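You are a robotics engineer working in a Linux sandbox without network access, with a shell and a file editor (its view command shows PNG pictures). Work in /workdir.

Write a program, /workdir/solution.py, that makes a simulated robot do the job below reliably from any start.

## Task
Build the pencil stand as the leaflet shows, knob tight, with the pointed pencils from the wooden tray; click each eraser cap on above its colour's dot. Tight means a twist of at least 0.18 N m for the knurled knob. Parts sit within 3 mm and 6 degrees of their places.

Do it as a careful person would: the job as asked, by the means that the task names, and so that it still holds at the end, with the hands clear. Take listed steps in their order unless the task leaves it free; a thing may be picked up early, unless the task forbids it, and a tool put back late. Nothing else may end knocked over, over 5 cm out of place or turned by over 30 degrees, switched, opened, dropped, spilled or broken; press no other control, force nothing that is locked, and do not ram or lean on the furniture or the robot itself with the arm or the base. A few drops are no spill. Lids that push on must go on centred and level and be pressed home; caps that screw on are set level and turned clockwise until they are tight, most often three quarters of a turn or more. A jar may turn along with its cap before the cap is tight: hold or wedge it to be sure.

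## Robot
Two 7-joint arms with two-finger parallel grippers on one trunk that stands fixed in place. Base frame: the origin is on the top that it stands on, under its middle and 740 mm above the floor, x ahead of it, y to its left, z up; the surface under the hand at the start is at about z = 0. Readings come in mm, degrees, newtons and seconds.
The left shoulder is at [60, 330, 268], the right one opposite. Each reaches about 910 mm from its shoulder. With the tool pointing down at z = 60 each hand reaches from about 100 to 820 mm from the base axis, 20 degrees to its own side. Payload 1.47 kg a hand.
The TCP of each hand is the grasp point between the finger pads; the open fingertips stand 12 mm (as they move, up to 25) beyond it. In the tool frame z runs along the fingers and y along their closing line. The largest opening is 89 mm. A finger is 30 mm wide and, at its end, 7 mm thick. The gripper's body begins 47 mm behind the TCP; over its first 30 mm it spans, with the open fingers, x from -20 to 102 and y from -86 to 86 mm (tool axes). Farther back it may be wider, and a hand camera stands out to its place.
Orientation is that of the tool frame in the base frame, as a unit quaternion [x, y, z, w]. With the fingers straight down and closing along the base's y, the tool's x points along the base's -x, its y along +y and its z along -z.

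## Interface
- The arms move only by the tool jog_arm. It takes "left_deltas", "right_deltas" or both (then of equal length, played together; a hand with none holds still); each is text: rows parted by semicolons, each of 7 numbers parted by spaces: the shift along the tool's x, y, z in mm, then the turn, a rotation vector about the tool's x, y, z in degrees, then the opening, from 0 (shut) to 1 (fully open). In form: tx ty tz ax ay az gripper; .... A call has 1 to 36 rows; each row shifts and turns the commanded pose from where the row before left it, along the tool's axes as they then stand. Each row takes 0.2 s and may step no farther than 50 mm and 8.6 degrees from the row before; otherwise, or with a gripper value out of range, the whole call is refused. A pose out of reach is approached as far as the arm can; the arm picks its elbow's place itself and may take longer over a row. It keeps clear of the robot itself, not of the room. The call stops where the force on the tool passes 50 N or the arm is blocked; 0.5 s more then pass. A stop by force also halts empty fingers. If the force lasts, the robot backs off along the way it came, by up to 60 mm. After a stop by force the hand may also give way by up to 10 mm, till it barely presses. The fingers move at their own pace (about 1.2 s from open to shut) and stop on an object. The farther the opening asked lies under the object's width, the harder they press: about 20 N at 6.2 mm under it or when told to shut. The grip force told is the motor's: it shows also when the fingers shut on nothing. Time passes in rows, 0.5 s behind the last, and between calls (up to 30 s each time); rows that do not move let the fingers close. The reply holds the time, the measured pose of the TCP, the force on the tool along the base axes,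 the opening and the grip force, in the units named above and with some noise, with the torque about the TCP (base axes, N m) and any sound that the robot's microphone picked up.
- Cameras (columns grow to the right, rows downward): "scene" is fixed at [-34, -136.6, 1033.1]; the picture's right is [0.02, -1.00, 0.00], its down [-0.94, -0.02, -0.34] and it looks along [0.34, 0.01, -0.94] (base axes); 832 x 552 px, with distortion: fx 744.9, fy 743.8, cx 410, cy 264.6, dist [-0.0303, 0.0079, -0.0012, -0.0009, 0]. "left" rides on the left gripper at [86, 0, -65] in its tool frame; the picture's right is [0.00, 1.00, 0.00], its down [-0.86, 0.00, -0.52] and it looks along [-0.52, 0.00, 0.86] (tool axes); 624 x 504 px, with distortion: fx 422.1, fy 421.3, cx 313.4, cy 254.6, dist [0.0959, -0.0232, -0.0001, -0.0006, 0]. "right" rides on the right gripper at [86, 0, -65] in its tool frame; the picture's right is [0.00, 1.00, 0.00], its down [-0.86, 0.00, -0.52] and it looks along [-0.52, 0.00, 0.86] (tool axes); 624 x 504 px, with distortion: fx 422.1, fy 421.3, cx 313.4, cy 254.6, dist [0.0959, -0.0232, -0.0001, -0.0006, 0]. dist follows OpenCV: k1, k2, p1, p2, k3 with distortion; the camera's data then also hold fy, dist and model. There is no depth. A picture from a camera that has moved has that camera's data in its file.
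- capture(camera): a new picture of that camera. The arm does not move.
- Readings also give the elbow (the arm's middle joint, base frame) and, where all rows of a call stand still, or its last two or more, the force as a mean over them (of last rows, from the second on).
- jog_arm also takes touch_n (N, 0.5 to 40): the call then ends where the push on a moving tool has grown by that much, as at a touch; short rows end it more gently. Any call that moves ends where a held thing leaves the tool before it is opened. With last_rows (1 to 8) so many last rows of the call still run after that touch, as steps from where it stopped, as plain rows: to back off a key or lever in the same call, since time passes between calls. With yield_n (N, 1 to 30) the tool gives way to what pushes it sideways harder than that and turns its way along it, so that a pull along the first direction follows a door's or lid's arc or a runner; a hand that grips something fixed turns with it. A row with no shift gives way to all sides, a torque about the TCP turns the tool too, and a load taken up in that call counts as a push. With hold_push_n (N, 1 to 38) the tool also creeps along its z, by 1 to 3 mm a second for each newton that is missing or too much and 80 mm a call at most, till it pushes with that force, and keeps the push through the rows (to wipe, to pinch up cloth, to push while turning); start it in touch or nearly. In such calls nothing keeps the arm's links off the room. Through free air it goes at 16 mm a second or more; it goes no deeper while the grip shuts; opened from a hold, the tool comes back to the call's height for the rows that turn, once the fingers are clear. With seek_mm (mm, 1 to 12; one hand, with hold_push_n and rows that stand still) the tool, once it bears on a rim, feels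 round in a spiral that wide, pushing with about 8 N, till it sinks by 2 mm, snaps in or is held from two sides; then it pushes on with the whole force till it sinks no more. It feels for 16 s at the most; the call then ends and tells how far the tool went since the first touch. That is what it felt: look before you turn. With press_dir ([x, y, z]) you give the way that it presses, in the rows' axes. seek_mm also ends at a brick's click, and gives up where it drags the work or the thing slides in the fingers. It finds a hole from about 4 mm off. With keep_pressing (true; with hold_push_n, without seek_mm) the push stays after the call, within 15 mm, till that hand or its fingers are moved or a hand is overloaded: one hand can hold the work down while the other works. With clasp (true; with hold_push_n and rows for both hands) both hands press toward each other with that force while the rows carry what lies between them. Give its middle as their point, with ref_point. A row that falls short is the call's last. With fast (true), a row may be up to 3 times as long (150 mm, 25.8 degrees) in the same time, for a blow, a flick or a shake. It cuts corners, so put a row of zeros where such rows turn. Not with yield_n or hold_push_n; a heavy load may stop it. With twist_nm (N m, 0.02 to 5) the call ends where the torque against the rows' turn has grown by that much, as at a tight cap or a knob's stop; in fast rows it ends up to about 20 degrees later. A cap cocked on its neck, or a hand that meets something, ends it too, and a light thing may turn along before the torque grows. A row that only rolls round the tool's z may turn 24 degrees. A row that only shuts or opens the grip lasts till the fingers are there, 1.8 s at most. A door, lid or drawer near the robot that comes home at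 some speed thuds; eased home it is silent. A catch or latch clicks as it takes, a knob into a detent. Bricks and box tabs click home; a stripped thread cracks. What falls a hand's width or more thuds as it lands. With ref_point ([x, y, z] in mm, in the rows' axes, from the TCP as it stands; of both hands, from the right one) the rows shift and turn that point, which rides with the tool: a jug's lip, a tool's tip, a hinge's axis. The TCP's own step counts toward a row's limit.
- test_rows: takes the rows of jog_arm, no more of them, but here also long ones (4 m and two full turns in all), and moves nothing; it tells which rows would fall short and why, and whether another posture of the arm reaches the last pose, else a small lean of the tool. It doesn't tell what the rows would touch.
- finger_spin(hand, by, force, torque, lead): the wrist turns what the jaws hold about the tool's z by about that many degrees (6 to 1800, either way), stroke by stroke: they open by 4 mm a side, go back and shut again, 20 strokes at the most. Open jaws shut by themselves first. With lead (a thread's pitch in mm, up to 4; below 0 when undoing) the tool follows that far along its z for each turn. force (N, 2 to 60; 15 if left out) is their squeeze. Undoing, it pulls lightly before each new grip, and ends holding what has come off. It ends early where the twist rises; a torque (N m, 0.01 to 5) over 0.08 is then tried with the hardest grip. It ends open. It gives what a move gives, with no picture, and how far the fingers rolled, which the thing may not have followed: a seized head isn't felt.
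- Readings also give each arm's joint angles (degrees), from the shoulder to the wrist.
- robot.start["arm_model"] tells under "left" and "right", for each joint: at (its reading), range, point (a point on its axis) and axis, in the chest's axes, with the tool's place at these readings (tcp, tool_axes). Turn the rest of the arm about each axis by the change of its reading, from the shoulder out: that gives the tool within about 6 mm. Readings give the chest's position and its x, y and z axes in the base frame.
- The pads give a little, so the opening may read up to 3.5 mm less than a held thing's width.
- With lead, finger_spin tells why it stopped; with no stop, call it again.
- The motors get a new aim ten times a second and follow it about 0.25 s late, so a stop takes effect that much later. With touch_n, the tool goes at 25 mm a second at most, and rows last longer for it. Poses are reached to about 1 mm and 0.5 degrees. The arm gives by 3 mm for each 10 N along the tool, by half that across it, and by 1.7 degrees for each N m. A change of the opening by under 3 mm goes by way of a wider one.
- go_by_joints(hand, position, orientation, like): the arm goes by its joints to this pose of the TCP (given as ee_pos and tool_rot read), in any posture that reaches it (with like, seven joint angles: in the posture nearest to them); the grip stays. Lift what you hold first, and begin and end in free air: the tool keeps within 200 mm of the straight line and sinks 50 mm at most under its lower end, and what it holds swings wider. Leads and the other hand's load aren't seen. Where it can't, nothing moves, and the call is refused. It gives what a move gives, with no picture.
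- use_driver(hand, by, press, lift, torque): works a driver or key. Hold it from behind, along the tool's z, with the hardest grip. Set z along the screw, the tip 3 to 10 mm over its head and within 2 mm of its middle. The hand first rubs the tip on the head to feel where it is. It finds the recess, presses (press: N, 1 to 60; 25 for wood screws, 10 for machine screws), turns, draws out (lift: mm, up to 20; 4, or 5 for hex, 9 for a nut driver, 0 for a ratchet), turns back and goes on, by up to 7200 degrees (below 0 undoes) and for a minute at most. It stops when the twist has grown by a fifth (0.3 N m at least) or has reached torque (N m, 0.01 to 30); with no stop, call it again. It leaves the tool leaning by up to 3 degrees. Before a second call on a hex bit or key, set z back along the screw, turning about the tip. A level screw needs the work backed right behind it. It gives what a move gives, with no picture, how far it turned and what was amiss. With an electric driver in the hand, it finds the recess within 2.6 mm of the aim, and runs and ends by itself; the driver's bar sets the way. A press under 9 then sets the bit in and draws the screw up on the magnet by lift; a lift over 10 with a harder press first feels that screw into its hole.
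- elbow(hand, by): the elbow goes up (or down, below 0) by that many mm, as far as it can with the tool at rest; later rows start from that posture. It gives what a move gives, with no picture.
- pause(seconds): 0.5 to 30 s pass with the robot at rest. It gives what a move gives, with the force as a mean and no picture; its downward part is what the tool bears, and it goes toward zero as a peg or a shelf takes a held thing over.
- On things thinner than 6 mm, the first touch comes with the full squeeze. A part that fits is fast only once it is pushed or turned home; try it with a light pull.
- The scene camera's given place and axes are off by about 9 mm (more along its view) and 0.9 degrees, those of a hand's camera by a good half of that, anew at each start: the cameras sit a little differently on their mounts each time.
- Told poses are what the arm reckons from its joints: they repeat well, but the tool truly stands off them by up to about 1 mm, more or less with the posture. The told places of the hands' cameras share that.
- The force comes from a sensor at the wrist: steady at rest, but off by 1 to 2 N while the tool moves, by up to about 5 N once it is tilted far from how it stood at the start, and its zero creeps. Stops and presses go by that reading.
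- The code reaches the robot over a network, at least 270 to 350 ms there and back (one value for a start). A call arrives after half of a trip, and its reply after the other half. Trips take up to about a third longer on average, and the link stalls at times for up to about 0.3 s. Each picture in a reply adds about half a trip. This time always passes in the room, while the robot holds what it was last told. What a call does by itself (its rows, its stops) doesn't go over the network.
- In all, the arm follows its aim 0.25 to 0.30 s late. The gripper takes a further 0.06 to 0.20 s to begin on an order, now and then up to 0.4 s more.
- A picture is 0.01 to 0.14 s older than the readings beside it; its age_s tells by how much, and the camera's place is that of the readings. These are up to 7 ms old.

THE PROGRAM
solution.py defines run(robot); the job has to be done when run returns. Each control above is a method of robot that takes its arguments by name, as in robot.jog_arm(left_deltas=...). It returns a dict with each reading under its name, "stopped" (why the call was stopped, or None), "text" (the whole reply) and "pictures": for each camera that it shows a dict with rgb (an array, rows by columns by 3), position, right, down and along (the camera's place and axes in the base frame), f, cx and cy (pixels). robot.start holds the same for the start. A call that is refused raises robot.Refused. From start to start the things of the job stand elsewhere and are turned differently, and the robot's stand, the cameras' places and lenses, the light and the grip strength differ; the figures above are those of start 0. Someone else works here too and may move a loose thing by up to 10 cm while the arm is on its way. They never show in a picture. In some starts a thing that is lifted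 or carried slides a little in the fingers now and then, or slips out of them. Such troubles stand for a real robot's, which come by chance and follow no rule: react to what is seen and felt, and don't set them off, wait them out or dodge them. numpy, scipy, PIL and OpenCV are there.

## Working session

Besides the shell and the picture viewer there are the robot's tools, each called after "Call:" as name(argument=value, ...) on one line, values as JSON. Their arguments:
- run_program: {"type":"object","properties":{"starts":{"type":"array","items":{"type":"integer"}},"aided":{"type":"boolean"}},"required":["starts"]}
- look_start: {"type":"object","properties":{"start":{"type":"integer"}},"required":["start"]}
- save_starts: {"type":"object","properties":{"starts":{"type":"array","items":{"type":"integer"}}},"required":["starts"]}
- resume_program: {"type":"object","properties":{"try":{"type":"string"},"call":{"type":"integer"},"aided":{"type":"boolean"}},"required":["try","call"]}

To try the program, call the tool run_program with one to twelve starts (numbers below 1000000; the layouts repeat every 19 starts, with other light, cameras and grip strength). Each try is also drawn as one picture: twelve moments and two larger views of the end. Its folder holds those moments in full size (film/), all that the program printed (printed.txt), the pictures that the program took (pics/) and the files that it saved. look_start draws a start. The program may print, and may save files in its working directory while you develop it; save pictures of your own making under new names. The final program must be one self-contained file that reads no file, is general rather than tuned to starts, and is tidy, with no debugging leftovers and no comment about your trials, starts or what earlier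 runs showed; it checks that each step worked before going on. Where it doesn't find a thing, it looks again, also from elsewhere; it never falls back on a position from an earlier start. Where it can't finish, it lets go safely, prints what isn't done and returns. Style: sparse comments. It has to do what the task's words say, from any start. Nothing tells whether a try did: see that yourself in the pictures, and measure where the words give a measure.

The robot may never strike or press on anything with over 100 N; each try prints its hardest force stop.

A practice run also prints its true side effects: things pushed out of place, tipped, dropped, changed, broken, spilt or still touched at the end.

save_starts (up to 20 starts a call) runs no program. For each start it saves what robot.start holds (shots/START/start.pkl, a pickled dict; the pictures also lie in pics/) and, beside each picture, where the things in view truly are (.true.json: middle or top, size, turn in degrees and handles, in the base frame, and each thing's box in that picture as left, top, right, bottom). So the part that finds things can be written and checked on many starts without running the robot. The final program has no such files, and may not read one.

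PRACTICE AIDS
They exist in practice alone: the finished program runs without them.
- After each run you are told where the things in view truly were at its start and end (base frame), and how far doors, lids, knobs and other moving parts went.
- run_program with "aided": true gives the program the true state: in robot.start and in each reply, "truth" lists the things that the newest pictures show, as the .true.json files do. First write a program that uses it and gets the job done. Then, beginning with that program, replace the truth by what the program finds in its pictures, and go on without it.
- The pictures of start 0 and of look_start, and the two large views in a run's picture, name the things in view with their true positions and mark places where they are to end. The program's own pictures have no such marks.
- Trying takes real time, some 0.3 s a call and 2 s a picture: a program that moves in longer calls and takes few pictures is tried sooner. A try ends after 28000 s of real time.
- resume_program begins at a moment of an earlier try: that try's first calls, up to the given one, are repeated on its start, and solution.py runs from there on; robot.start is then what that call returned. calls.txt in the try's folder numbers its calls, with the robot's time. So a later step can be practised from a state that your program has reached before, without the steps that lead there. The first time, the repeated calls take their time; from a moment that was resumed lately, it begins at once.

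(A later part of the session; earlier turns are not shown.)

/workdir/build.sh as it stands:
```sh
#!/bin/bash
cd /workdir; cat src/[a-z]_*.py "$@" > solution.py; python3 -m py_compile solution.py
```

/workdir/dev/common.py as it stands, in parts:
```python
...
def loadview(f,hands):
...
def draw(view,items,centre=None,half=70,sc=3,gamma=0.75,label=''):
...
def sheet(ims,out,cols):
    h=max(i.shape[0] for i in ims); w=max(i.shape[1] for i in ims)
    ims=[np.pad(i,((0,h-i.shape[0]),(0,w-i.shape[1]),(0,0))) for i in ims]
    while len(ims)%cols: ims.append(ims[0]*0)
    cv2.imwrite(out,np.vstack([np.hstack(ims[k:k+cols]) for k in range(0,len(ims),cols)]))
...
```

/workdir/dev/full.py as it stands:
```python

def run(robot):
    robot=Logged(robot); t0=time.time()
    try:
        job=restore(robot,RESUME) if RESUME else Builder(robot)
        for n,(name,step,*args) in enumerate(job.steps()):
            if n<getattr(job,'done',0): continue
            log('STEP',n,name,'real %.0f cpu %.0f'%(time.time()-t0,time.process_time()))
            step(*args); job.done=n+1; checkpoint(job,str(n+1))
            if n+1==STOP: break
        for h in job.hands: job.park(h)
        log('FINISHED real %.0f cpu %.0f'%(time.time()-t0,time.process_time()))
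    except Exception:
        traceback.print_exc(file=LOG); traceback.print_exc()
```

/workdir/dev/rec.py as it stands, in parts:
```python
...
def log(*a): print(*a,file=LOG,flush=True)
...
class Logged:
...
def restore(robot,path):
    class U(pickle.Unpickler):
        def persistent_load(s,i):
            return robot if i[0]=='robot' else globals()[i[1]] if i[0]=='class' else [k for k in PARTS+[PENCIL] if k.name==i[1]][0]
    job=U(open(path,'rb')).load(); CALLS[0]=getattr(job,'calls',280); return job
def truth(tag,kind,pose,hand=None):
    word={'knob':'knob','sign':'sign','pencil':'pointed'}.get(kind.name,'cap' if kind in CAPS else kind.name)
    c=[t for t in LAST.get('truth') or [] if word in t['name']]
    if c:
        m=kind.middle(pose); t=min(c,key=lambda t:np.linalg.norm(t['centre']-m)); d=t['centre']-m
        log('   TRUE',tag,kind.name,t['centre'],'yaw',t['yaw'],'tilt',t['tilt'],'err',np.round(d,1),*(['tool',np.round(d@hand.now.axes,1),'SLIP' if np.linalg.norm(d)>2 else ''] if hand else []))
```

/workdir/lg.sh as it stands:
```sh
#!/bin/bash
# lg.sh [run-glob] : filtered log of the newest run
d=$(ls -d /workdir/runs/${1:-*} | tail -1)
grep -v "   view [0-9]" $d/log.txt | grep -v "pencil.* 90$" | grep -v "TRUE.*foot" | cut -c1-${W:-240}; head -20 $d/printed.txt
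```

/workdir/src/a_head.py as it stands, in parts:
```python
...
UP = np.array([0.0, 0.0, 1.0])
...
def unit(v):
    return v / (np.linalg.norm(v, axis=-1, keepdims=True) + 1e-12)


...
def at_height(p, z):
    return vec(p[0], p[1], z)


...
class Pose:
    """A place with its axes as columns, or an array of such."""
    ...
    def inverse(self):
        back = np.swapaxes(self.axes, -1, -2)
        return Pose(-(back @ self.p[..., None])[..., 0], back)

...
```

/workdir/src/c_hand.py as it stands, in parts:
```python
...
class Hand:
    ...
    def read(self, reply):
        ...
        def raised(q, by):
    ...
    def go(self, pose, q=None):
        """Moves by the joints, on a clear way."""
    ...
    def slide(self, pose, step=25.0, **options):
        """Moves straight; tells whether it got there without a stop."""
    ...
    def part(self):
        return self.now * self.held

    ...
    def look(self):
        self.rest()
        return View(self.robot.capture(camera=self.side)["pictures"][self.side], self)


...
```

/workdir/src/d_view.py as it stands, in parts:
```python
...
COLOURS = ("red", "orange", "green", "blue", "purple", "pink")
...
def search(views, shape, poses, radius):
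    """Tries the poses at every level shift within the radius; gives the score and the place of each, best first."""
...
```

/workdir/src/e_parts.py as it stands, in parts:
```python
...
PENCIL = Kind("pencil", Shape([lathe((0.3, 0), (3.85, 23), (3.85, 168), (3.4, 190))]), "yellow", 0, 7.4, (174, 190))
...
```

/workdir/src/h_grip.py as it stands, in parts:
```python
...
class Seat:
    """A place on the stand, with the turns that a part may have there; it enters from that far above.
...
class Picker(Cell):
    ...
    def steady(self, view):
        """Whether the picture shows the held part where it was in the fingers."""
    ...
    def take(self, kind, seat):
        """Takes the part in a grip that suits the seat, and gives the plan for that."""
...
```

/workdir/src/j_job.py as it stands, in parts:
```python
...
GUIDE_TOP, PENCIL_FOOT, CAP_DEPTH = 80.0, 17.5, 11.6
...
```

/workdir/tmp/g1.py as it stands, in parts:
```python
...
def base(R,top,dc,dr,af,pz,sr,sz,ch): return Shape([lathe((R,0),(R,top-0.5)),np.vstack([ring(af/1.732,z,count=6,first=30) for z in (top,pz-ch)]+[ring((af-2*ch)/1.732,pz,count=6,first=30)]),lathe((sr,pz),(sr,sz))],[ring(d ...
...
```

```bash
cd /workdir && sed -i 's/traceback.print_exc(file=LOG); traceback.print_exc()/traceback.print_exc(file=LOG); print("FAILED", traceback.format_exc().splitlines()[-1])/' dev/full.py && for d in runs/016_*; do grep -A1 "in hand" $d/log.txt | grep -v "^--" | paste - - | awk -v d=${d#runs/016_} '{print d, $0}' ; done > tmp/ih.txt; wc -l tmp/ih.txt; python3 - <<'EOF'
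import re
for l in open('/workdir/tmp/ih.txt'):
    m=re.search(r'shift ([\d.]+) support ([\d.]+)',l)
    if float(m[1])>1.0 or float(m[2])<0.45 or 'SLIP' in l:
        l=re.sub(r'\s+',' ',l); l=re.sub(r'# in hand |TRUE held |\[[\d.-]+, [\d.-]+, [\d.-]+\] |err \[[^\]]*\]','',l); print(l[:200])
EOF
grep -c DROPPED runs/016_*/log.txt | tr '\n' ' '
```

```text
125 tmp/ih.txt
start10 [ 0.52 0.03 -1.7 ] [ 1.34 -6.48 0. ] shift 1.3 support 0.69 30.7 brass spacer yaw 167.0 tilt 0  tool [-0.4 0.4 -0.6] 
start10 [ 0.63 -0.4 -2.27] [ 0.28 -0.75 0. ] shift 1.48 support 0.13 30.7 top collar yaw 84.0 tilt 0  tool [-4.8 -0.2 -0.7] SLIP 
start10 [ 0.96 0.33 -2.54] [0.13 7.36 0. ] shift 1.4 support 0.27 30.5 top collar yaw -126.0 tilt 0  tool [-5.1 -0.1 0.7] SLIP 
start10 [ 0.71 -0.08 0.54] [-0.54 0.78 0. ] shift 1.36 support 0.6 6.7 pencil yaw 165.0 tilt 1  tool [-1.2 -0.9 1.9] SLIP 
start10 [2.35 0.48 3.69] [-0.79 1.69 -0. ] shift 2.86 support 0.6 6.7 pencil yaw 164.0 tilt 1  tool [-1.1 -0.2 1.8] SLIP 
start10 [ 0.1 1.1 -2.1] [-0.72 -3.8 -0. ] shift 5.87 support 0.77 8.4 pencil yaw -88.0 tilt 90  tool [-0.8 -0.4 0.1] 
start11 [-1.67 0.13 2.9 ] [-1.33 2.04 -0. ] shift 1.01 support 0.35 30.4 top collar yaw 132.0 tilt 0  tool [0. 0. 0.5] 
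start11 [ 0.08 -0.23 -1.51] [-0.24 -0.13 -0.16] shift 1.04 support 0.59 4.8 sign yaw 176.0 tilt 0  tool [-0.1 -1. -1.3] 
start11 [ 1.45 0.13 -1.04] [-1.09 -1.88 0.49] shift 0.64 support 0.43 4.8 sign yaw 90.0 tilt 0  tool [-0.8 0. -1.9] SLIP 
start11 [-2.11 1.51 -3.54] [-1.21 -1.3 -0. ] shift 2.52 support 0.83 6.8 pencil yaw -112.0 tilt 90  tool [-0.7 -1. 0.3] 
start11 [-3.03 -0.13 -3.48] [ 0.72 -3.4 0. ] shift 7.15 support 0.83 8.4 pencil yaw -132.0 tilt 90  tool [-0.6 0.3 0.1] 
start11 [-1.77 2.3 2.86] [ 1.23 -0.42 -0. ] shift 1.37 support 0.55 6.8 pencil yaw 121.0 tilt 90  tool [-2.2 -0.4 0.9] SLIP 
start11 [ 0.93 -0.18 1.41] [-0.22 0.59 -0. ] shift 1.65 support 0.33 6.8 pencil yaw 165.0 tilt 0  tool [-1.7 -0.5 0.4] 
start11 [-0.69 -1.16 0.35] [-1.1 -0.64 0. ] shift 1.46 support 0.31 6.8 pencil yaw 126.0 tilt 90  tool [2.7 0.8 0.4] SLIP 
start11 [-11.62 -0.45 5.29] [-0.41 6.23 -0. ] shift 10.41 support 0.97 6.8 pencil yaw -2.0 tilt 90  tool [-2.1 1.1 0.8] SLIP 
start11 [ 1.64 -0.57 2.31] [-1.14 -0.81 0. ] shift 0.62 support 0.41 6.8 pencil yaw 143.0 tilt 90  tool [-0.3 -0.1 -1.2] 
start11 [-1.74 0.06 1.33] [-0. 1.46 0. ] shift 1.75 support 0.32 6.8 pencil yaw 165.0 tilt 0  tool [ 0. -0.1 -1.8] 
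start11 [0.16 0.21 0.37] [ 0.52 1.02 -0. ] shift 1.57 support 0.89 6.4 pencil yaw 77.0 tilt 88  tool [ 1.1 0.3 -0.5] 
start11 [ 0.57 -0.21 -0.48] [-0.25 1.04 -0. ] shift 1.48 support 0.67 6.4 pencil yaw 165.0 tilt 2  tool [ 1. -0.4 -0.5] 
start11 [-9.16 -2.29 4.5 ] [ 1.37 6.31 -0. ] shift 8.33 support 0.93 6.8 pencil yaw 16.0 tilt 90  tool [ 2.8 1.5 -1.8] SLIP 
start11 [-13.03 -1.23 4.05] [-0.01 4.33 0. ] shift 12.54 support 1.0 6.8 pencil yaw 104.0 tilt 90  tool [ 0.6 0.9 -2. ] SLIP 
start12 [ 0.76 -0.1 -2.81] [ 0.1 7.44 -0. ] shift 1.18 support 0.68 29.6 top collar yaw 16.0 tilt 0  tool [-2. 0.4 1. ] SLIP 
start12 [ 0.48 -0.12 -2.49] [-0.04 7.93 0. ] shift 1.22 support 0.73 29.6 top collar yaw -120.0 tilt 90  tool [-3.4 0.3 1.3] SLIP 
start12 [ 0.53 -0.11 -2.53] [-0.18 8.06 -0. ] shift 1.24 support 0.71 29.6 top collar yaw -119.0 tilt 90  tool [-3.4 -0.3 1. ] SLIP 
start12 [-10.14 -0.18 4.75] [-0.3 7.12 0. ] shift 9.01 support 0.94 6.8 pencil yaw 53.0 tilt 90  tool [ 0.7 0.1 -2.1] SLIP 
start12 [-0.34 0.06 -0.64] [-1.46 -4.62 0. ] shift 5.96 support 0.75 8.4 pencil yaw -177.0 tilt 90  tool [ 1.5 1.5 -2.6] SLIP 
start12 [ 3.08 -0.18 -2.17] [-0.07 -0.22 -0. ] shift 0.38 support 1.0 7.2 pencil yaw 3.0 tilt 90  tool [-0.4 -1.7 -1.4] SLIP 
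start12 [-17.06 -0.53 4.56] [-0.43 5.87 0. ] shift 16.11 support 0.98 6.8 pencil yaw -33.0 tilt 90  tool [-3.6 0.3 -0.6] SLIP 
start12 [-3.37 -0.14 -4.34] [ 0.67 -3.86 0. ] shift 7.99 support 0.81 8.4 pencil yaw 5.0 tilt 90  tool [-0. -1.3 -0.6] 
start12 [-2.18 0.32 -2.73] [-0.62 -2.6 -0. ] shift 5.16 support 0.88 7.2 pencil yaw 4.0 tilt 90  tool [-0.7 -1.5 0.6] 
start12 [-2.16 -0.25 -2.8 ] [ 1.17 -4.5 0. ] shift 7.68 support 0.83 8.4 pencil yaw -177.0 tilt 90  tool [-0.2 -1.8 -1. ] SLIP 
start12 [-2.28 -0.18 -2.83] [ 1.08 -4.24 0. ] shift 7.36 support 0.83 8.4 pencil yaw -177.0 tilt 90  tool [ 0.4 -1.1 -0.3] 
start12 [-3.22 -0.25 -4.23] [ 0.45 -2.75 0. ] shift 6.36 support 0.89 8.4 pencil yaw -177.0 tilt 90  tool [ 0.8 -1.4 -1.5] SLIP 
start12 [-3.48 0.11 -4.44] [-0.43 -3.95 -0. ] shift 8.15 support 0.81 8.4 pencil yaw -176.0 tilt 90  tool [ 0.9 -0.8 -1.8] SLIP 
start5 [ 0.06 -0.28 -1.55] [ 0.02 -0.25 -0.06] shift 1.02 support 0.76 33.9 socket disc yaw 82.0 tilt 0  tool [ 0.7 0.6 -0.8] 
start6 [ 0.55 0.04 -1.84] [ 0.42 -6.14 0. ] shift 1.15 support 0.72 30.7 brass spacer yaw -161.0 tilt 0  tool [-0.4 -0. -0.5] 
start6 [ 0.44 0.02 -0.97] [-0.13 0.18 0. ] shift 0.75 support 0.93 6.7 pencil yaw 15.0 tilt 0  tool [ 0.9 -0.2 -2. ] SLIP 
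start6 [-1.65 1.11 -2.66] [ 0.09 -1.09 -0. ] shift 2.34 support 0.81 6.7 pencil yaw 164.0 tilt 1  tool [ 1.3 -0.2 0.7] 
start9 [ 0.13 -0.58 -1.1 ] [ 0.06 -0.08 0. ] shift 1.01 support 0.82 31.9 knob yaw -14.0 tilt 0  tool [ 0.3 -0.9 -0.5] 
start9 [ 1.11 -0.83 -0.23] [-0.49 -3.55 0.68] shift 1.44 support 0.48 4.8 sign yaw 90.0 tilt 0  tool [-0.5 -0.5 -1.1] 
start9 [-12.58 -0.45 6.12] [0.84 5.95 0. ] shift 10.84 support 0.96 6.8 pencil yaw 73.0 tilt 90  tool [-0.2 -0.9 -0.4] 
start9 [-3.07 0.39 -3.49] [-1.06 -3.3 0. ] shift 6.93 support 0.89 8.4 pencil yaw -18.0 tilt 90  tool [-0.2 0.1 -0.2] 
start9 [ 0.78 -0.91 1.99] [ 1.57 -4.68 -0. ] shift 5.13 support 0.66 8.4 pencil yaw -164.0 tilt 90  tool [ 1.3 -0.2 -1.5] SLIP 
runs/016_start1/log.txt:0 runs/016_start10/log.txt:0 runs/016_start11/log.txt:3 runs/016_start12/log.txt:0 runs/016_start13/log.txt:0 runs/016_start14/log.txt:0 runs/016_start15/log.txt:0 runs/016_start5/log.txt:0 runs/016_start6/log.txt:1 runs/016_start7/log.txt:0 runs/016_start8/log.txt:0 runs/016_start9/log.txt:0 
```

```bash
cd /workdir && W=200 ./lg.sh 016_start10 | sed -n '/STEP 4 /,/STEP 5 /p' | grep -v "/go \|set_fingers" | head -40; W=200 ./lg.sh 016_start12 | sed -n '/STEP 4 /,/STEP 5 /p' | grep -v "/go \|set_fingers" | head -30; grep -n "view.*take" runs/016_start10/log.txt | head -8 | tr '\n' ' ';  grep -n "view.*take" runs/016_start12/log.txt | head -8| tr '\n' ' '
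```

```text
STEP 4 the top collar real 218 cpu 19
  # sight top collar 0.71 (array([571.  , 235.71,  15.3 ]), 89.99999999999999)
  # refined top collar [565.87 226.34  14.95] -114.66 90.0 0.6
   TRUE  top collar [564.0, 222.0, 10.0] yaw 84.0 tilt 0 err [-1.9 -4.3 -5. ]
  # plan ('left', 'Seat', 6.7)
  # refined top collar [565.29 225.35  13.45] -113.34 90.0 0.31
   TRUE  top collar [564.0, 222.0, 10.0] yaw 84.0 tilt 0 err [-1.3 -3.3 -3.4]
170 302s grip/slide l {2x[-18.15 0.07 12.01 0.54 -0 -0.38 0.51]} -> [561.0, 215.5, 48.9] F [-0.4, 1.1, 1.3] Tz -0.11 gap 46.1 
171 304s grip/slide l {6x[-2.18 -0 1.53 -0 0 0 0.51], touch_n: 5} -> [560.4, 215.5, 32.5] F [-0.4, 1.3, 0.9] Tz -0.11 gap 46.1 
  # gripped 30.7 30.6 [-0.57  0.3  -0.08]
173 307s take/slide l {3x[15.84 -0 -11.09 -0 0 0 0]} -> [560.9, 214.8, 90.7] F [-0.3, 1.5, 1.2] Tz -0.11 gap 30.7 
  # in hand [ 0.63 -0.4  -2.27] [ 0.28 -0.75  0.  ] shift 1.48 support 0.13 30.7
   TRUE held top collar [564.0, 222.0, 68.0] yaw 84.0 tilt 0 err [-1.5 -3.  -3.5] tool [-4.8 -0.2 -0.7] SLIP
  # PUT DOWN [245.    55.47  15.3 ] 90.0
180 325s put_down/slide l {21x[-2.38 0 1.67 0 0 0 0], touch_n: 3} -> [254.2, 62.0, 32.7] F [-0.9, -1.4, 0.7] Tz -0.05 gap 30.7 stopped in row 21 (left hand): TOUCH
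182 328s release/slide l {3x[15.83 0.02 -11.1 0 0 0 0.44]} -> [253.4, 62.1, 90.3] F [-0.8, -1.3, 0.2] Tz -0.06 gap 38.9 
  # sight top collar 0.74 (array([240.46,  70.92,  15.3 ]), 89.99999999999999)
  # refined top collar [245.38  61.44  14.61] -52.09 90.0 0.68
   TRUE  top collar [248.0, 58.0, 10.0] yaw -126.0 tilt 0 err [ 2.6 -3.4 -4.6]
  # plan ('left', 'Seat', 21.5)
  # refined top collar [245.18  61.65  14.89] -52.16 90.0 0.3
   TRUE  top collar [248.0, 58.0, 10.0] yaw -126.0 tilt 0 err [ 2.8 -3.6 -4.9]
  # spot top collar 1 0.77 (array([248.15,  57.25,  10.  ]), 0.0)
  # sight top collar 0.74 (array([244.12,  42.56,  15.3 ]), 89.99999999999999)
  # refined top collar [247.46  52.86  14.62] 81.09 90.0 0.57
   TRUE  top collar [248.0, 58.0, 10.0] yaw -126.0 tilt 0 err [ 0.5  5.1 -4.6]
  # plan ('left', 'Seat', 15.8)
  # refined top collar [247.52  53.61  13.56] 81.11 90.0 0.38
   TRUE  top collar [248.0, 58.0, 10.0] yaw -126.0 tilt 0 err [ 0.5  4.4 -3.6]
201 359s grip/slide l {2x[-12.65 0.03 17.42 0.01 -0 -0.01 0.51]} -> [248.6, 59.1, 50.5] F [-0.8, -0.8, -0.3] Tz 0.06 gap 45.6 
202 362s grip/slide l {6x[-1.53 -0 2.18 0 -0 -0 0.51], touch_n: 5} -> [248.2, 59.0, 34.9] F [-0.8, -0.6, -0.5] Tz 0.05 gap 45.6 
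  # gripped 30.5 30.6 [-0.07 -0.01  0.02]
204 365s take/slide l {3x[11.09 0 -15.84 0 -0 -0 0]} -> [248.1, 58.9, 93.1] F [-0.8, -0.8, -0.9] Tz 0.05 gap 30.5 
  # in hand [ 0.96  0.33 -2.54] [0.13 7.36 0.  ] shift 1.4 support 0.27 30.5
   TRUE held top collar [248.0, 57.0, 68.0] yaw -126.0 tilt 0 err [ 0.7  3.8 -3.5] tool [-5.1 -0.1  0.7] SLIP
  # PUT DOWN [245.    55.47  15.3 ] 90.0
208 374s put_down/slide l {21x[-1.67 0 2.38 0 0 0 0], touch_n: 3} -> [248.8, 59.6, 35.0] F [-0.7, -1.0, 0.0] Tz 0.0 gap 30.5 stopped in row 21 (left hand): TOUCH
210 377s release/slide l {3x[11.09 -0.01 -15.84 0 0 0 0.43]} -> [248.8, 60.8, 93.3] F [-0.5, -0.9, -0.4] Tz -0.02 gap 38.4 
  # sight top collar 0.75 (array([247.63,  58.1 ,   0.  ]), 0.0)
  # refined top collar [248.    58.47   9.47] 0.0 0.0 0.84
STEP 4 the top collar real 205 cpu 18
  # sight top collar 0.71 (array([447.23, 245.76,  15.3 ]), 89.99999999999999)
  # refined top collar [442.38 235.69  14.43] -127.69 90.0 0.6
   TRUE  top collar [441.0, 232.0, 10.0] yaw 16.0 tilt 0 err [-1.4 -3.7 -4.4]
  # plan ('left', 'Seat', 7.8)
  # refined top collar [440.99 234.31  11.98] -125.94 90.0 0.3
   TRUE  top collar [441.0, 232.0, 10.0] yaw 16.0 tilt 0 err [ 0.  -2.3 -2. ]
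149 261s grip/slide l {2x[-5.57 -0.03 21.54 0.18 -0 -0.85 0.51]} -> [437.1, 229.0, 47.6] F [0.3, 0.1, 0.9] Tz 0.0 gap 45.6 
150 263s grip/slide l {6x[-0.55 0 2.61 -0 -0 -0 0.51], touch_n: 5} -> [437.4, 229.4, 31.8] F [0.8, 0.1, 0.4] Tz 0.01 gap 45.6 
  # gripped 29.6 30.6 [0.07 0.03 0.12]
152 267s take/slide l {3x[4.02 0 -18.91 -0 -0 -0 0]} -> [436.2, 228.9, 90.2] F [0.1, 0.4, 0.6] Tz -0.01 gap 29.6 
  # in hand [ 0.76 -0.1  -2.81] [ 0.1   7.44 -0.  ] shift 1.18 support 0.68 29.6
   TRUE held top collar [440.0, 232.0, 68.0] yaw 16.0 tilt 0 err [-0.7 -1.6 -1.4] tool [-2.   0.4  1. ] SLIP
  # in hand [ 0.48 -0.12 -2.49] [-0.04  7.93  0.  ] shift 1.22 support 0.73 29.6
   TRUE held top collar [317.0, 206.0, 163.0] yaw -120.0 tilt 90 err [-1.9  0.7  3.1] tool [-3.4  0.3  1.3] SLIP
161 278s lower/slide l {1x[21.52 -0 4.57 0 0 0 0]} -> [336.8, 195.1, 143.8] F [0.9, -0.1, 0.5] Tz 0.03 gap 29.6 
162 279s lower/slide l {1x[-0.08 0.01 0.38 0 0 0 0]} -> [336.5, 195.3, 144.0] F [0.3, -0.1, 0.5] Tz 0.0 gap 29.6 
163 281s lower/slide l {14x[2.72 -0 0.58 0 0 0 0], touch_n: 5} -> [336.0, 195.9, 143.0] F [0.5, -0.1, 1.6] Tz 0.03 gap 29.6 stopped in row 3 (left hand): TOUCH
  # lowered [0. 0. 0.] [-0.49  0.61 32.83] False False
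164 282s lower/slide l {1x[-2.94 -0 -0.61 0 0 0 0]} -> [336.1, 196.1, 146.1] F [0.7, 0.0, 0.6] Tz 0.04 gap 29.6 
165 283s lower/slide l {1x[0.23 -0.37 -1.41 0.01 0.17 0.07 0]} -> [337.6, 195.1, 145.9] F [0.6, 0.0, 0.2] Tz 0.03 gap 29.6 
166 284s lower/slide l {14x[2.85 -0 0.61 -0 0 -0 0], touch_n: 5} -> [337.5, 195.1, 143.2] F [0.6, -0.1, 1.5] Tz 0.02 gap 29.6 stopped in row 3 (left hand): TOUCH
  # lowered [1.3 0.  0. ] [ 0.99 -0.26 33.  ] False False
167 286s lower/slide l {1x[-2.94 0.01 -0.62 0 0 0 0]} -> [337.6, 194.8, 146.2] F [0.2, -0.2, 0.4] Tz -0.02 gap 29.6 
168 287s lower/slide l {1x[-0.55 0.99 2.46 0.04 0.09 -0.24 0]} -> [334.8, 195.3, 146.3] F [0.6, -0.3, 0.3] Tz -0.01 gap 29.6 
169 288s lower/slide l {14x[2.86 -0 0.61 0 0 0 0], touch_n: 5} -> [335.2, 195.3, 143.1] F [0.7, -0.3, 1.4] Tz 0.0 gap 29.6 stopped in row 3 (left hand): TOUCH
  # lowered [-1.3  0.   0. ] [-1.26 -0.01 32.88] False False
170 289s lower/slide l {1x[-2.93 -0.01 -0.62 0 0 0 0]} -> [335.2, 195.3, 146.1] F [0.9, -0.2, 0.2] Tz 0.02 gap 29.6 
171 290s lower/slide l {1x[0.14 -1.94 -0.68 0.08 0.03 0.2 0]} -> [335.9, 197.2, 146.0] F [0.5, 0.0, 0.6] Tz 0.02 gap 29.6 
172 292s lower/slide l {14x[2.86 -0 0.61 -0 -0 -0 0], touch_n: 5} -> [335.9, 197.0, 143.1] F [0.4, -0.2, 1.2] Tz 0.0 gap 29.6 stopped in row 3 (left hand): TOUCH
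102:   view 22 take call 91 140:   view 27 take call 118 176:   view 32 take call 143 219:   view 37 take call 175 262:   view 42 take call 206 287:   view 45 take call 224 323:   view 50 take call 249 362:   view 55 take call 277 79:   view 18 take call 72 119:   view 23 take call 101 157:   view 28 take call 128 194:   view 33 take call 154 365:   view 38 take call 284 400:   view 43 take call 308 440:   view 48 take call 337 488:   view 55 take call 374 
```

```bash
cd /workdir && W=190 ./lg.sh 016_start9 | sed -n '/STEP 8 /,$p' | grep -v "/go \|set_fingers\|^  File\|^    " | head -30; sed -n '/STEP 8 /,$p' runs/016_start9/log.txt | grep "view\|refined" | cut -c1-80 | head -30 | tr '\n' ';'; cat > tmp/ihv.py <<'EOF'
exec(open('/workdir/dev/common.py').read())
hands={}; ims=[]
for f in sys.argv[2:]:
    v=loadview(glob.glob(f)[0],hands); part=v.hand.now*Pose(*v.d['held'])
    ims.append(draw(v,[(PENCIL.shape,part)],sc=1.0,label=f[5:]))
sheet(ims,'tmp/a.png',int(sys.argv[1]))
EOF
ls runs/016_start9/v_04[5-9]* runs/016_start9/v_05*
```

```text
STEP 8 the blue pencil real 423 cpu 18
  # refined pencil [288.73  28.79  35.06] 0.0 90.0 0.95
   TRUE  pencil [289.0, 28.0, 35.0] yaw 169.0 tilt 90 err [ 0.3 -0.8 -0.1]
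  # plan ('right', 'Seat', 16.0)
  # refined pencil [288.95  28.59  34.51] 0.0 90.0 0.58
   TRUE  pencil [289.0, 28.0, 35.0] yaw 169.0 tilt 90 err [ 0.  -0.6  0.5]
238 564s grip/slide r {2x[-15.13 -0.07 14.95 0 0 -0 0.26]} -> [385.3, 10.0, 71.3] F [-1.0, -0.4, -0.1] Tz -0.06 gap 22.4 
239 566s grip/slide r {6x[-1.89 -0 1.89 0 -0 -0 0.26], touch_n: 5} -> [385.5, 9.7, 55.2] F [-0.7, 0.1, 0.1] Tz -0.01 gap 22.4 
  # gripped 6.8 7.7 [-0.25  0.21 -0.05]
241 569s take/slide r {3x[13.67 0 -13.67 0 -0 -0 0]} -> [385.9, 9.4, 113.3] F [-1.2, 0.2, -0.5] Tz -0.01 gap 6.8 
  # in hand [-12.58  -0.45   6.12] [0.84 5.95 0.  ] shift 10.84 support 0.96 6.8
   TRUE held pencil [290.0, 28.0, 93.0] yaw 73.0 tilt 90 err [ 0.3 -1.   0.1] tool [-0.2 -0.9 -0.4] 
  # PUT DOWN [445.     5.28   3.85] 90.0
245 578s put_down/slide r {21x[-2.05 -0 2.05 0 0 0 0], touch_n: 3} -> [477.2, -88.0, 28.4] F [-0.9, 0.0, 0.5] Tz -0.07 gap 6.8 stopped in row 21 (right hand): TOUCH
247 581s release/slide r {3x[13.65 0.02 -13.69 0 0 0 0.17]} -> [476.4, -87.8, 86.4] F [-0.8, 0.3, -0.2] Tz -0.07 gap 14.7 
  # refined pencil [444.32   4.55   3.22] 0.0 90.0 0.89
   TRUE  pencil [445.0, 4.0, 4.0] yaw 110.0 tilt 90 err [ 0.7 -0.5  0.8]
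  # plan ('right', 'Seat', 7.4)
  # refined pencil [444.42   4.39   2.86] 0.0 90.0 0.52
   TRUE  pencil [445.0, 4.0, 4.0] yaw 110.0 tilt 90 err [ 0.6 -0.4  1.1]
256 597s grip/slide r {2x[-0.09 0.03 21.18 0 0 -0 0.26]} -> [473.7, -78.4, 41.4] F [-1.2, -0.5, -0.1] Tz 0.0 gap 22.4 
257 599s grip/slide r {6x[0 0 2.67 0 0 0 0.26], touch_n: 5} -> [473.9, -78.1, 25.5] F [-1.2, -0.3, 1.4] Tz 0.01 gap 22.4 
  # gripped 8.4 7.7 [ 0.36 -0.51 -0.25]
259 602s take/slide r {3x[0 0 -19.33 0 0 0 0]} -> [473.2, -78.4, 83.2] F [-1.3, -0.2, -0.3] Tz -0.01 gap 8.4 
  # in hand [-3.07  0.39 -3.49] [-1.06 -3.3   0.  ] shift 6.93 support 0.89 8.4
   TRUE held pencil [444.0, 4.0, 61.0] yaw -18.0 tilt 90 err [ 0.2 -0.2  0.2] tool [-0.2  0.1 -0.2] 
  # PUT DOWN [445.     5.28   3.85] 90.0
264 612s put_down/slide r {21x[0 0 2.9 0 0 0 0], touch_n: 3} -> [429.0, -81.2, 25.4] F [-1.2, -0.3, 0.6] Tz 0.0 gap 8.4 stopped in row 21 (right hand): TOUCH
266 615s release/slide r {3x[-0.02 0.03 -19.33 0 0 0 0.18]} -> [429.2, -81.1, 83.2] F [-1.0, -0.3, -0.1] Tz 0.0 gap 16.1 
  # refined pencil [444.7    4.5    4.01] 0.0 90.0 0.9
   view 48 look_at call 233;  # refined pencil [288.73  28.79  35.06] 0.0 90.0 0.95;   view 49 approach call 237;  # refined pencil [288.95  28.59  34.51] 0.0 90.0 0.58;   view 50 take call 243;   view 51 look_at call 251;  # refined pencil [444.32   4.55   3.22] 0.0 90.0 0.89;   view 52 approach call 255;  # refined pencil [444.42   4.39   2.86] 0.0 90.0 0.52;   view 53 take call 261;   view 54 look_at call 276;  # refined pencil [444.7    4.5    4.01] 0.0 90.0 0.9;   view 55 approach call 280;  # refined pencil [444.01   4.09   1.82] 0.0 90.0 0.48;   view 56 take call 286;   view 57 look_at call 297;  # refined pencil [445.06   5.22   3.3 ] 0.0 90.0 0.89;   view 58 approach call 301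;  # refined pencil [445.59   5.09   1.5 ] 0.0 90.0 0.48;runs/016_start9/v_045_confirm.pkl
runs/016_start9/v_046_look_at.pkl
runs/016_start9/v_047_look_at.pkl
runs/016_start9/v_048_look_at.pkl
runs/016_start9/v_049_approach.pkl
runs/016_start9/v_050_take.pkl
runs/016_start9/v_051_look_at.pkl
runs/016_start9/v_052_approach.pkl
runs/016_start9/v_053_take.pkl
runs/016_start9/v_054_look_at.pkl
runs/016_start9/v_055_approach.pkl
runs/016_start9/v_056_take.pkl
runs/016_start9/v_057_look_at.pkl
runs/016_start9/v_058_approach.pkl
```

```bash
cd /workdir && ls runs/016_start11/v_*mount* runs/016_start10/v_*mount* runs/016_start6/v_*mount* | tail -22 | tr '\n' ' '; python3 tmp/ihv.py 3 'runs/016_start9/v_050*' 'runs/016_start9/v_053*' "$(ls runs/016_start10/v_*mount* | tail -1)" "$(ls runs/016_start6/v_*mount* | tail -1)" "$(ls runs/016_start11/v_*mount* | tail -1)" "$(ls runs/016_start12/v_*mount* | tail -1)"
```

```text
runs/016_start10/v_056_mount.pkl runs/016_start10/v_063_mount.pkl runs/016_start10/v_064_mount.pkl runs/016_start11/v_021_mount.pkl runs/016_start11/v_026_mount.pkl runs/016_start11/v_031_mount.pkl runs/016_start11/v_036_mount.pkl runs/016_start11/v_041_mount.pkl runs/016_start11/v_048_mount.pkl runs/016_start11/v_061_mount.pkl runs/016_start11/v_078_mount.pkl runs/016_start11/v_082_mount.pkl runs/016_start6/v_020_mount.pkl runs/016_start6/v_025_mount.pkl runs/016_start6/v_030_mount.pkl runs/016_start6/v_035_mount.pkl runs/016_start6/v_045_mount.pkl runs/016_start6/v_050_mount.pkl runs/016_start6/v_057_mount.pkl runs/016_start6/v_062_mount.pkl runs/016_start6/v_067_mount.pkl runs/016_start6/v_068_mount.pkl 
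```

View /workdir/tmp/a.png

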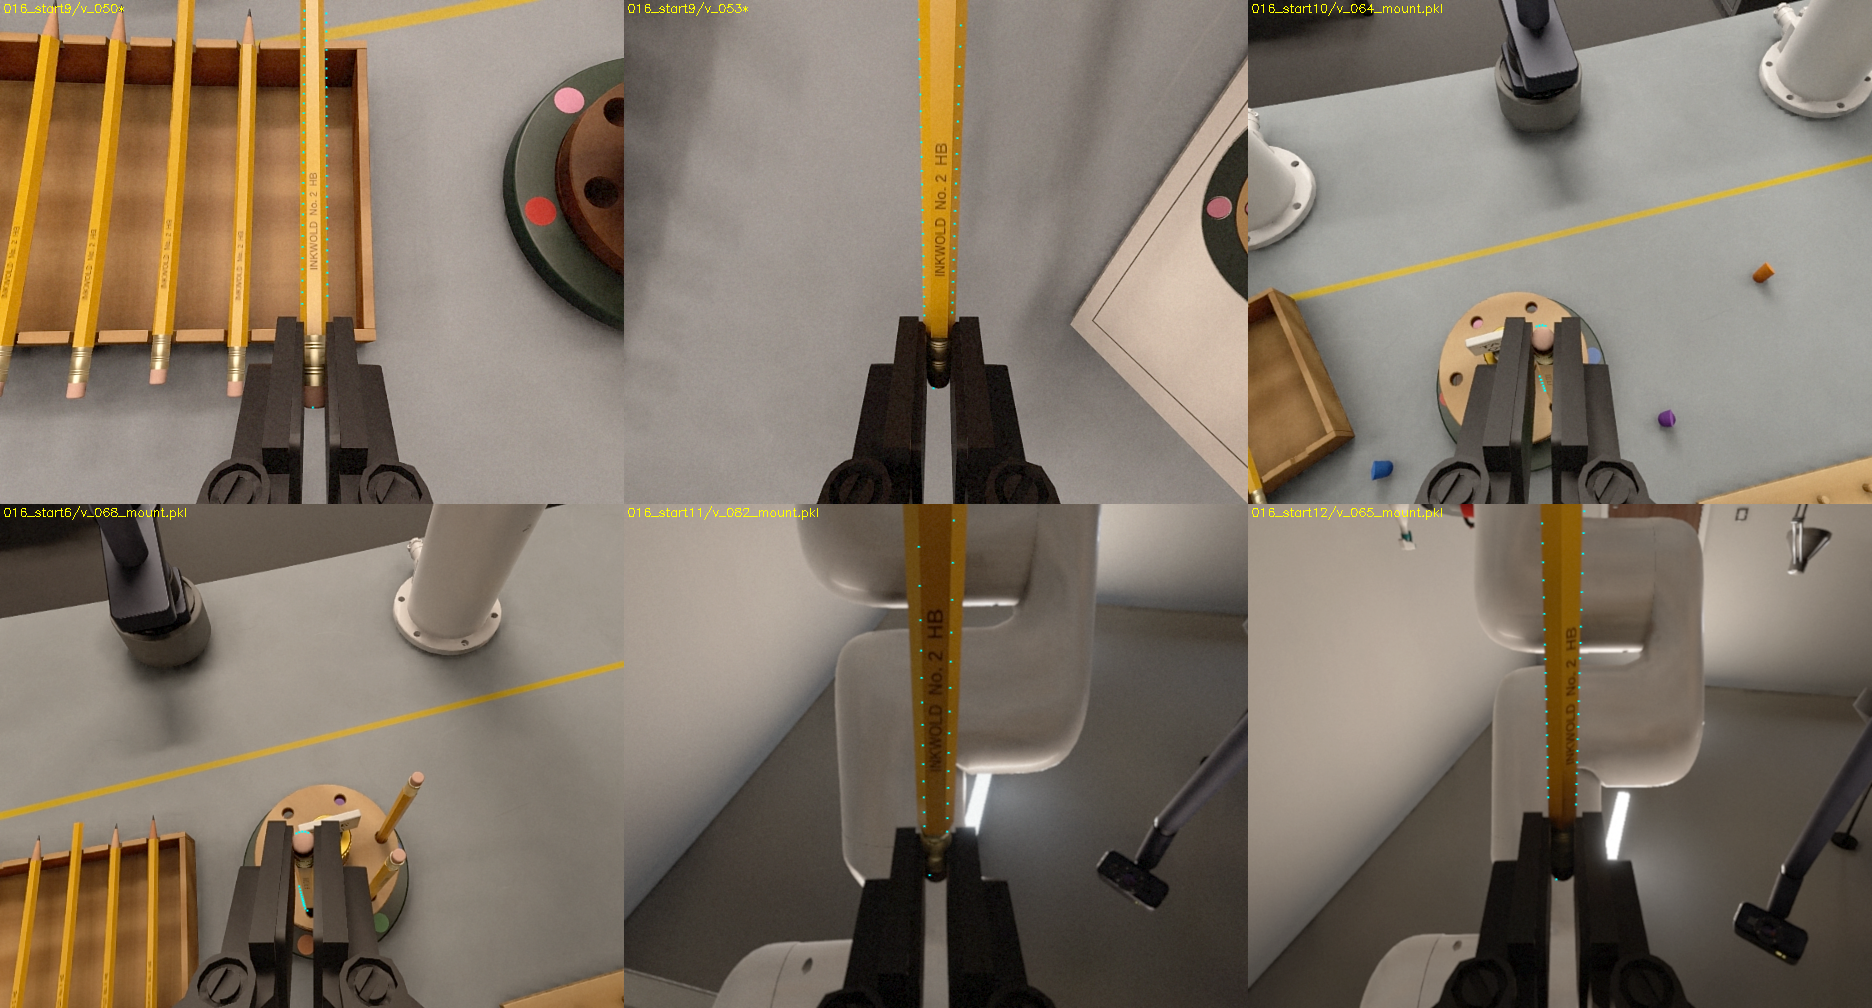

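```bash
cd /workdir && for s in 6 11; do grep -B4 -A7 DROPPED runs/016_start$s/log.txt | grep -v "   view [0-9]" | cut -c1-200; echo ======; done; grep -h "lowered" runs/016_start{6,10,11,12}/log.txt | awk '{print $0}' | grep -v " 3[0-9]\.[0-9]*\]" | cut -c12-70 | tr '\n' ';' | sed 's/  */ /g'
```

```text
185 322s grip/slide l {10x[0 0 2.9 0 0 0 0.52], touch_n: 5} -> [396.1, 317.4, 26.6] F [0.1, 0.1, 0.1] Tz 0.01 gap 46.4 
186 324s grip/set_fingers l {2x[0 0 0 0 0 0 0]} -> [396.1, 317.4, 26.6] F [0.3, 0.0, 0.2] Tz 0.01 gap 30.7 
  # gripped 30.7 31.5 [-0.18  0.23 -0.25]
187 326s take/slide l {3x[0 0 -19.33 0 0 0 0]} -> [395.8, 316.8, 85.0] F [0.3, 0.2, -0.1] Tz 0.0 gap 10.2 
  # DROPPED [395.8 316.8  85. ] [396.03 316.85  58.  ]
188 327s mount/set_fingers l {2x[0 0 0 0 0 0 0.44]} -> [395.9, 316.9, 84.8] F [0.3, -0.1, 0.1] Tz 0.0 gap 38.7 
189 329s mount/slide l {2x[0.03 -0.03 -15 0 0 0 0.44]} -> [396.0, 317.6, 114.6] F [0.0, 0.1, -0.3] Tz 0.0 gap 38.7 
  # spot knob 0 0.0 None
190 331s survey/go l [460.1, 330.1, 345.0] [0, -24, 0, 123, 0, 70, 0] -> [460.3, 329.9, 344.8] F [-0.2, -0.4, -0.9] Tz 0.01 gap 38.7 
191 333s survey/set_fingers l {2x[0 0 0 0 0 0 1]} -> [460.2, 330.2, 345.2] F [0.3, -0.1, -0.5] Tz 0.01 gap 89.0 
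  # spot knob 10 0.17 (array([314.9 ,  24.88,  11.92]), 144.5)
======
72 147s grip/slide l {11x[1.67 -0 2.38 -0 0 -0 0.55], touch_n: 5} -> [220.9, 369.0, 43.7] F [-0.1, 0.0, -0.3] Tz 0.03 gap 48.8 
73 149s grip/set_fingers l {2x[0 0 0 0 0 0 0]} -> [220.9, 369.1, 43.8] F [-0.1, -0.1, 0.8] Tz 0.0 gap 34.0 
  # gripped 34.0 34 [ 0.24 -0.03  0.  ]
74 151s take/slide l {3x[-11.09 -0 -15.84 -0 0 -0 0]} -> [220.7, 369.1, 101.6] F [-0.3, 0.0, -0.2] Tz 0.01 gap 0.0 
  # DROPPED [220.7 369.1 101.6] [217.75 368.07  57.32]
75 153s mount/set_fingers l {2x[0 0 0 0 0 0 0.47]} -> [220.5, 369.0, 101.3] F [-0.1, -0.1, -0.2] Tz 0.01 gap 42.4 
76 154s mount/slide l {2x[-8.58 -0.04 -12.3 0 0 0 0.47]} -> [221.1, 369.1, 131.4] F [0.2, -0.2, 0.1] Tz -0.01 gap 42.4 
  # spot socket disc 0 0.0 None
77 157s survey/go l [345.4, 422.7, 345.0] [-18, -44, 0, 137, 0, 77, 0] -> [345.4, 422.6, 344.1] F [0.1, 0.1, 0.1] Tz 0.0 gap 42.4 
78 160s survey/set_fingers l {2x[0 0 0 0 0 0 1]} -> [345.5, 422.8, 344.8] F [0.4, -0.1, 0.1] Tz 0.01 gap 88.8 
  # spot socket disc 1 0.78 (array([216.97, 371.94,  14.  ]), 0.0)
--
511 1066s grip/slide l {6x[-0.55 -0 2.61 -0 0 0 0.26], touch_n: 5} -> [308.9, 353.1, 29.9] F [0.7, -0.4, 0.4] Tz 0.02 gap 22.8 
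512 1068s grip/set_fingers l {2x[0 0 0 0 0 0 0]} -> [308.9, 353.1, 30.1] F [0.3, -0.4, 0.4] Tz 0.01 gap 6.4 
  # gripped 6.4 7.7 [ 0.15 -1.04 -0.42]
513 1070s take/slide l {3x[4.02 -0 -18.91 -0 0 0 0]} -> [308.9, 353.6, 89.4] F [0.1, -0.1, 0.3] Tz 0.01 gap 0.0 stopped in row 3 (left hand): the held thing left the tool
  # DROPPED [308.9 353.6  89.4] [170.57 464.63  64.65]
514 1072s mount/set_fingers l {2x[0 0 0 0 0 0 0.16]} -> [309.0, 353.6, 89.4] F [0.3, -0.1, 0.2] Tz 0.01 gap 14.0 
515 1073s mount/slide l {2x[3.1 -0.01 -14.68 0 0 0 0.16]} -> [308.4, 353.5, 119.7] F [0.1, -0.2, 0.2] Tz 0.0 gap 14.0 
516 1076s survey/go l [302.8, 506.3, 345.0] [-28, -34, 0, 129, -10, 87, 99] -> [302.9, 506.4, 345.3] F [0.4, -0.2, 0.6] Tz 0.02 gap 14.0 
517 1078s survey/set_fingers l {2x[0 0 0 0 0 0 1]} -> [303.0, 506.3, 345.2] F [0.3, -0.3, 0.5] Tz 0.02 gap 88.8 
520 1082s look_at/go l [276.0, 466.3, 168.6] [-22, -54, 0, 172, -17, 53, 62] -> [276.2, 466.0, 168.6] F [0.5, -0.3, 0.4] Tz 0.03 gap 88.8 
--
  # in hand [ 6.26 -0.32 -1.81] [ 0.48 -0.97 -0.  ] shift 0.83 support 1.0 6.8
   TRUE held pencil [273.0, 468.0, 62.0] yaw 51.0 tilt 90 err [ 0.3 -0.4 -0.5] tool [-0.6 -0.1  0.4] 
533 1101s mount/go l [350.6, 330.2, 181.7] [6, 5, 1, 122, -9, 96, 67] -> [341.1, 411.8, 93.6] F [0.6, -0.2, 0.5] Tz 0.01 gap 0.0 stopped (left hand): the held thing left the tool
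  # DROPPED [341.1 411.8  93.6] [215.08 536.45  64.57]
534 1103s mount/set_fingers l {2x[0 0 0 0 0 0 0.17]} -> [340.5, 411.7, 93.2] F [0.1, -0.4, 0.3] Tz 0.0 gap 14.8 
535 1104s mount/slide l {2x[2.76 -0.83 -14.72 0 0 0 0.17]} -> [340.3, 412.3, 123.8] F [0.3, -0.2, 0.7] Tz 0.01 gap 14.8 
536 1106s survey/go l [345.4, 422.7, 345.0] [5, -30, 0, 128, -28, 94, 115] -> [345.9, 422.7, 344.9] F [0.3, -0.7, 0.3] Tz 0.02 gap 14.8 
537 1109s survey/set_fingers l {2x[0 0 0 0 0 0 1]} -> [346.1, 422.4, 345.1] F [0.2, -0.4, 0.3] Tz 0.01 gap 88.4 
540 1115s survey/go l [295.2, 6.4, 345.0] [62, 9, 0, 86, -12, 113, 156] -> [295.7, 7.3, 344.9] F [0.3, -0.2, 0.4] Tz 0.02 gap 88.4 
======
 [0. 0. 0.] [ 0.41 -0.02 0.32] False False; [0. 0. 0.] [ 0.23 0.66 -0.35] False False; [0. 0. 0.] [-0.14 0.29 -0.51] False False; [0. 0. 0.] [ 0.45 0.16 -0.61] False False; [0. 0. 0.] [-0.08 0.18 6.72] False False; [0. 0. 0.] [ 0.41 0.34 -0.14] False True; [0. 0. 0.] [-1.4 0.09 -0.36] False False; [0. 0. 0.] [ 1.06 1.03 -1.11] False False; [-1.84 1.54 0. ] [-0.99 1.99 38.7 ] False False; [ 2.26 -0.82 0. ] [ 2.93 -0.17 38.7 ] False False; [0. 0. 0.] [-0.01 0.31 -0.96] False False; [0. 0. 0.] [-0.27 -0.31 -0.75] False False; [0. 0. 0.] [-0.16 -0.13 -0.24] False False; [0. 0. 0.] [-0.02 -0.51 0. ] False False; [0. 0. 0.] [ 0.33 -0.07 7. ] False False; [0. 0. 0.] [ 0.05 0.03 -0.68] False True; [0. 0. 0.] [-1.09 -0.27 41.49] False False; [1.3 0. 0. ] [ 0.41 -0.27 41.49] False False; [-1.3 0. 0. ] [ 0.8 -0.89 41.18] False False; [0.65 1.13 0. ] [ 0.06 0.5 41.13] False False; [-0.65 -1.13 0. ] [-1.22 -0.9 41.27] False False; [-0.65 1.13 0. ] [-1.52 0.6 41.47] False False; [ 0.65 -1.13 0. ] [-0.08 -0.7 41.17] False False; [2.26 0.82 0. ] [ 2.35 -1.05 41.26] False False; [1.2 2.08 0. ] [ 1.47 2.19 41.05] False False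; [-0.42 2.36 0. ] [-1.02 1.78 40.97] False False; [-1.84 1.54 0. ] [-2.79 1.93 41.19] False False; [-2.4 0. 0. ] [-1.32 -1.49 40.92] False False; [-1.84 -1.54 0. ] [-2.43 -1.99 41.14] False False; [-0.42 -2.36 0. ] [-1.52 -2.21 40.78] False False; [ 1.2 -2.08 0. ] [ 1.1 -3.86 40.72] False False; [ 2.26 -0.82 0. ] [ 2.11 -0.64 40.83] False False; [0. 0. 0.] [ 0.11 -0.27 -0.47] False False; [0. 0. 0.] [ 0.45 -0.58 -0.39] False False; [0. 0. 0.] [-0.33 0.15 -1.11] False False; [0. 0. 0.] [1.11 0.03 0.47] False False; [0. 0. 0.] [0.2 0.21 6.72] False False; [0. 0. 0.] [0.12 0.17 5.4 ] False False; [1.3 0. 0. ] [ 1.96 -0.46 7.3 ] False False; [-1.3 0. 0. ] [-0.42 0.7 -1.5 ] False True; [0. 0. 0.] [-0.19 0.84 40.86] False False; [1.3 0. 0. ] [ 0.7 -0.28 2.79] False False; [0. 0. 0.] [ 0.07 -0.09 0.01] False False; [0. 0. 0.] [ 0.47 -0.5 -0.55] False False; [0. 0. 0.] [ 0.87 -0.54 -0.11] False False; [1.3 0. 0. ] [ 0.99 -0.26 33. ] False False; [-1.84 -1.54 0. ] [-1.94 -1.52 32.8 ] False False; [0. 0. 0.] [ 0.49 -0.41 -0.55] False False; [0. 0. 0.] [ 0.67 -0.48 7.12] False False; [0. 0. 0.] [ 0.38 -0.15 -0.05] False True; [-0.65 1.13 0. ] [-1.48 0.84 39.6 ] False False; [ 0.65 -1.13 0. ] [ 0.45 -0.54 39.6 ] False False; [0. 0. 0.] [-0.89 0.13 39.5 ] False False; [0.65 1.13 0. ] [ 0.31 0.76 39.6 ] False False; [-0.65 -1.13 0. ] [-0.12 -0.66 0.68] False False;
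```

```bash
cd /workdir && grep "CHECKPOINT 8" runs/016_start{10,6}/log.txt; sed -n '/STEP 8 /,$p' runs/016_start10/log.txt | grep "TRUE held\|gripped\|refined\|guide" | head -5; cat > tmp/x1.py <<'EOF'
def run(robot):
    robot=Logged(robot)
    try:
        job=restore(robot,'/workdir/runs/016_start10/cp_8.pkl')
        job.steady=lambda v:(truth('held',PENCIL,v.hand.part(),v.hand),True)[1]
        colour=sorted(COLOURS, key=lambda colour: -np.linalg.norm(job.base(job.holes[colour]) - job.right.chain.shoulder))[0]
        seat=Seat(job, job.holes[colour], np.arange(0, 360, 15), GUIDE_TOP - PENCIL_FOOT)
        plan=job.take(PENCIL,seat); h=plan.hand; tool=plan.goal*h.held.inverse()
        h.go(tool.raised(seat.rise)); job.steady(h.look())
        X=unit(at_height(tool.axes[:,2],0)); Y=np.cross(UP,X); log('X',X)
        def peck(a,b):
            t=Pose(tool.p+a*X+b*Y,tool.axes)
            h.slide(t.raised(67)); d0=h.part().p-plan.goal.p
            h.slide(t.raised(30),step=3,touch_n=2.5); d=h.part().p-plan.goal.p
            log('PECK %.1f %.1f  before %.1f %.1f  at %.1f %.1f  h %.1f'%(a,b,d0@X,d0@Y,d@X,d@Y,d[2]),h.force)
            h.slide(t.raised(67))
        for a in (0,1,2,3,4,5,6,7,8,0,-1,-2,-3,-4,-5,-6,-7,-8): peck(a,0)
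        job.steady(h.look())
        for b in (0,1,2,3,4,5,6,-1,-2,-3,-4,-5,-6): peck(0,b)
        job.steady(h.look())
    except Exception:
        traceback.print_exc(file=LOG); print('FAILED')
EOF
./build.sh dev/rec.py tmp/x1.py
```

```text
runs/016_start10/log.txt:CHECKPOINT 8 301
runs/016_start6/log.txt:CHECKPOINT 8 267
  # refined pencil [ 265.47 -294.64   35.32] 0.0 90.0 0.97
  # refined pencil [ 267.98 -293.88   35.53] 0.0 90.0 0.62
  # gripped 6.7 7.7 [-0.09  0.45  0.19]
   TRUE held pencil [266.0, -295.0, 93.0] yaw -69.0 tilt 90 err [-1.7 -0.9 -0.3] tool [-1.4  0.3  1.3] 
   TRUE held pencil [357.0, -73.0, 199.0] yaw 165.0 tilt 1 err [-1.1 -0.7 -2. ] tool [-1.2 -0.9  1.9] SLIP
```

Call:
resume_program(try="016_start10", call=301, aided=true)

```text
start 10: the program ran to its end; ended at 891 s after 115 calls; force stops 0; side effects: ps pencil0 is still touched; picture: runs/017_start10/film.png
truly, at the start (base frame, mm): socket disc middle [290.0, 61.0, 14.0], turned -89.0 degrees; brass spacer middle [482.0, -96.0, 13.0], turned 153.0 degrees; guide disc middle [110.0, 144.0, 13.0], turned -82.0 degrees; top collar middle [564.0, 222.0, 10.0], turned 84.0 degrees; pointed pencil middle [266.0, -294.0, 35.0], turned -161.0 degrees; pointed pencil middle [279.0, -324.0, 35.0], turned 19.0 degrees; pointed pencil middle [299.0, -384.0, 35.0], turned -161.0 degrees; pointed pencil middle [308.0, -415.0, 35.0], turned -161.0 degrees; pointed pencil middle [331.0, -475.0, 34.0], turned 19.0 degrees; pointed pencil middle [338.0, -506.0, 35.0], turned -161.0 degrees; knurled knob middle [355.0, 170.0, 13.0], turned 102.0 degrees; small sign middle [560.0, 328.0, 20.0], turned 102.0 degrees; eraser cap middle [429.0, -158.0, 13.0], turned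 116.0 degrees; eraser cap middle [285.0, 156.0, 13.0], turned -168.0 degrees; eraser cap middle [546.0, 146.0, 13.0], turned -75.0 degrees; eraser cap middle [360.0, -221.0, 13.0], turned 170.0 degrees
truly, at the end (base frame, mm): socket disc middle [320.0, -95.0, 28.0], turned -90.0 degrees; brass spacer middle [320.0, -95.0, 55.0], turned 167.0 degrees; guide disc middle [320.0, -95.0, 81.0], turned -90.0 degrees; top collar middle [320.0, -95.0, 104.0], turned -170.0 degrees; pointed pencil middle [373.0, -72.0, 185.0], turned 165.0 degrees; pointed pencil middle [279.0, -324.0, 35.0], turned 19.0 degrees; pointed pencil middle [299.0, -384.0, 35.0], turned -174.0 degrees; pointed pencil middle [308.0, -415.0, 35.0], turned -176.0 degrees; pointed pencil middle [331.0, -475.0, 34.0], turned 19.0 degrees; pointed pencil middle [338.0, -506.0, 35.0], turned -178.0 degrees; knurled knob middle [320.0, -95.0, 126.0], turned 49.0 degrees; small sign middle [320.0, -95.0, 150.0], turned 90.0 degrees; eraser cap middle [429.0, -158.0, 13.0], turned 116.0 degrees; eraser cap middle [285.0, 156.0, 13.0], turned -168.0 degrees; eraser cap middle [546.0, 146.0, 13.0], turned -75.0 degrees; eraser cap middle [360.0, -221.0, 13.0], turned 170.0 degrees
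```

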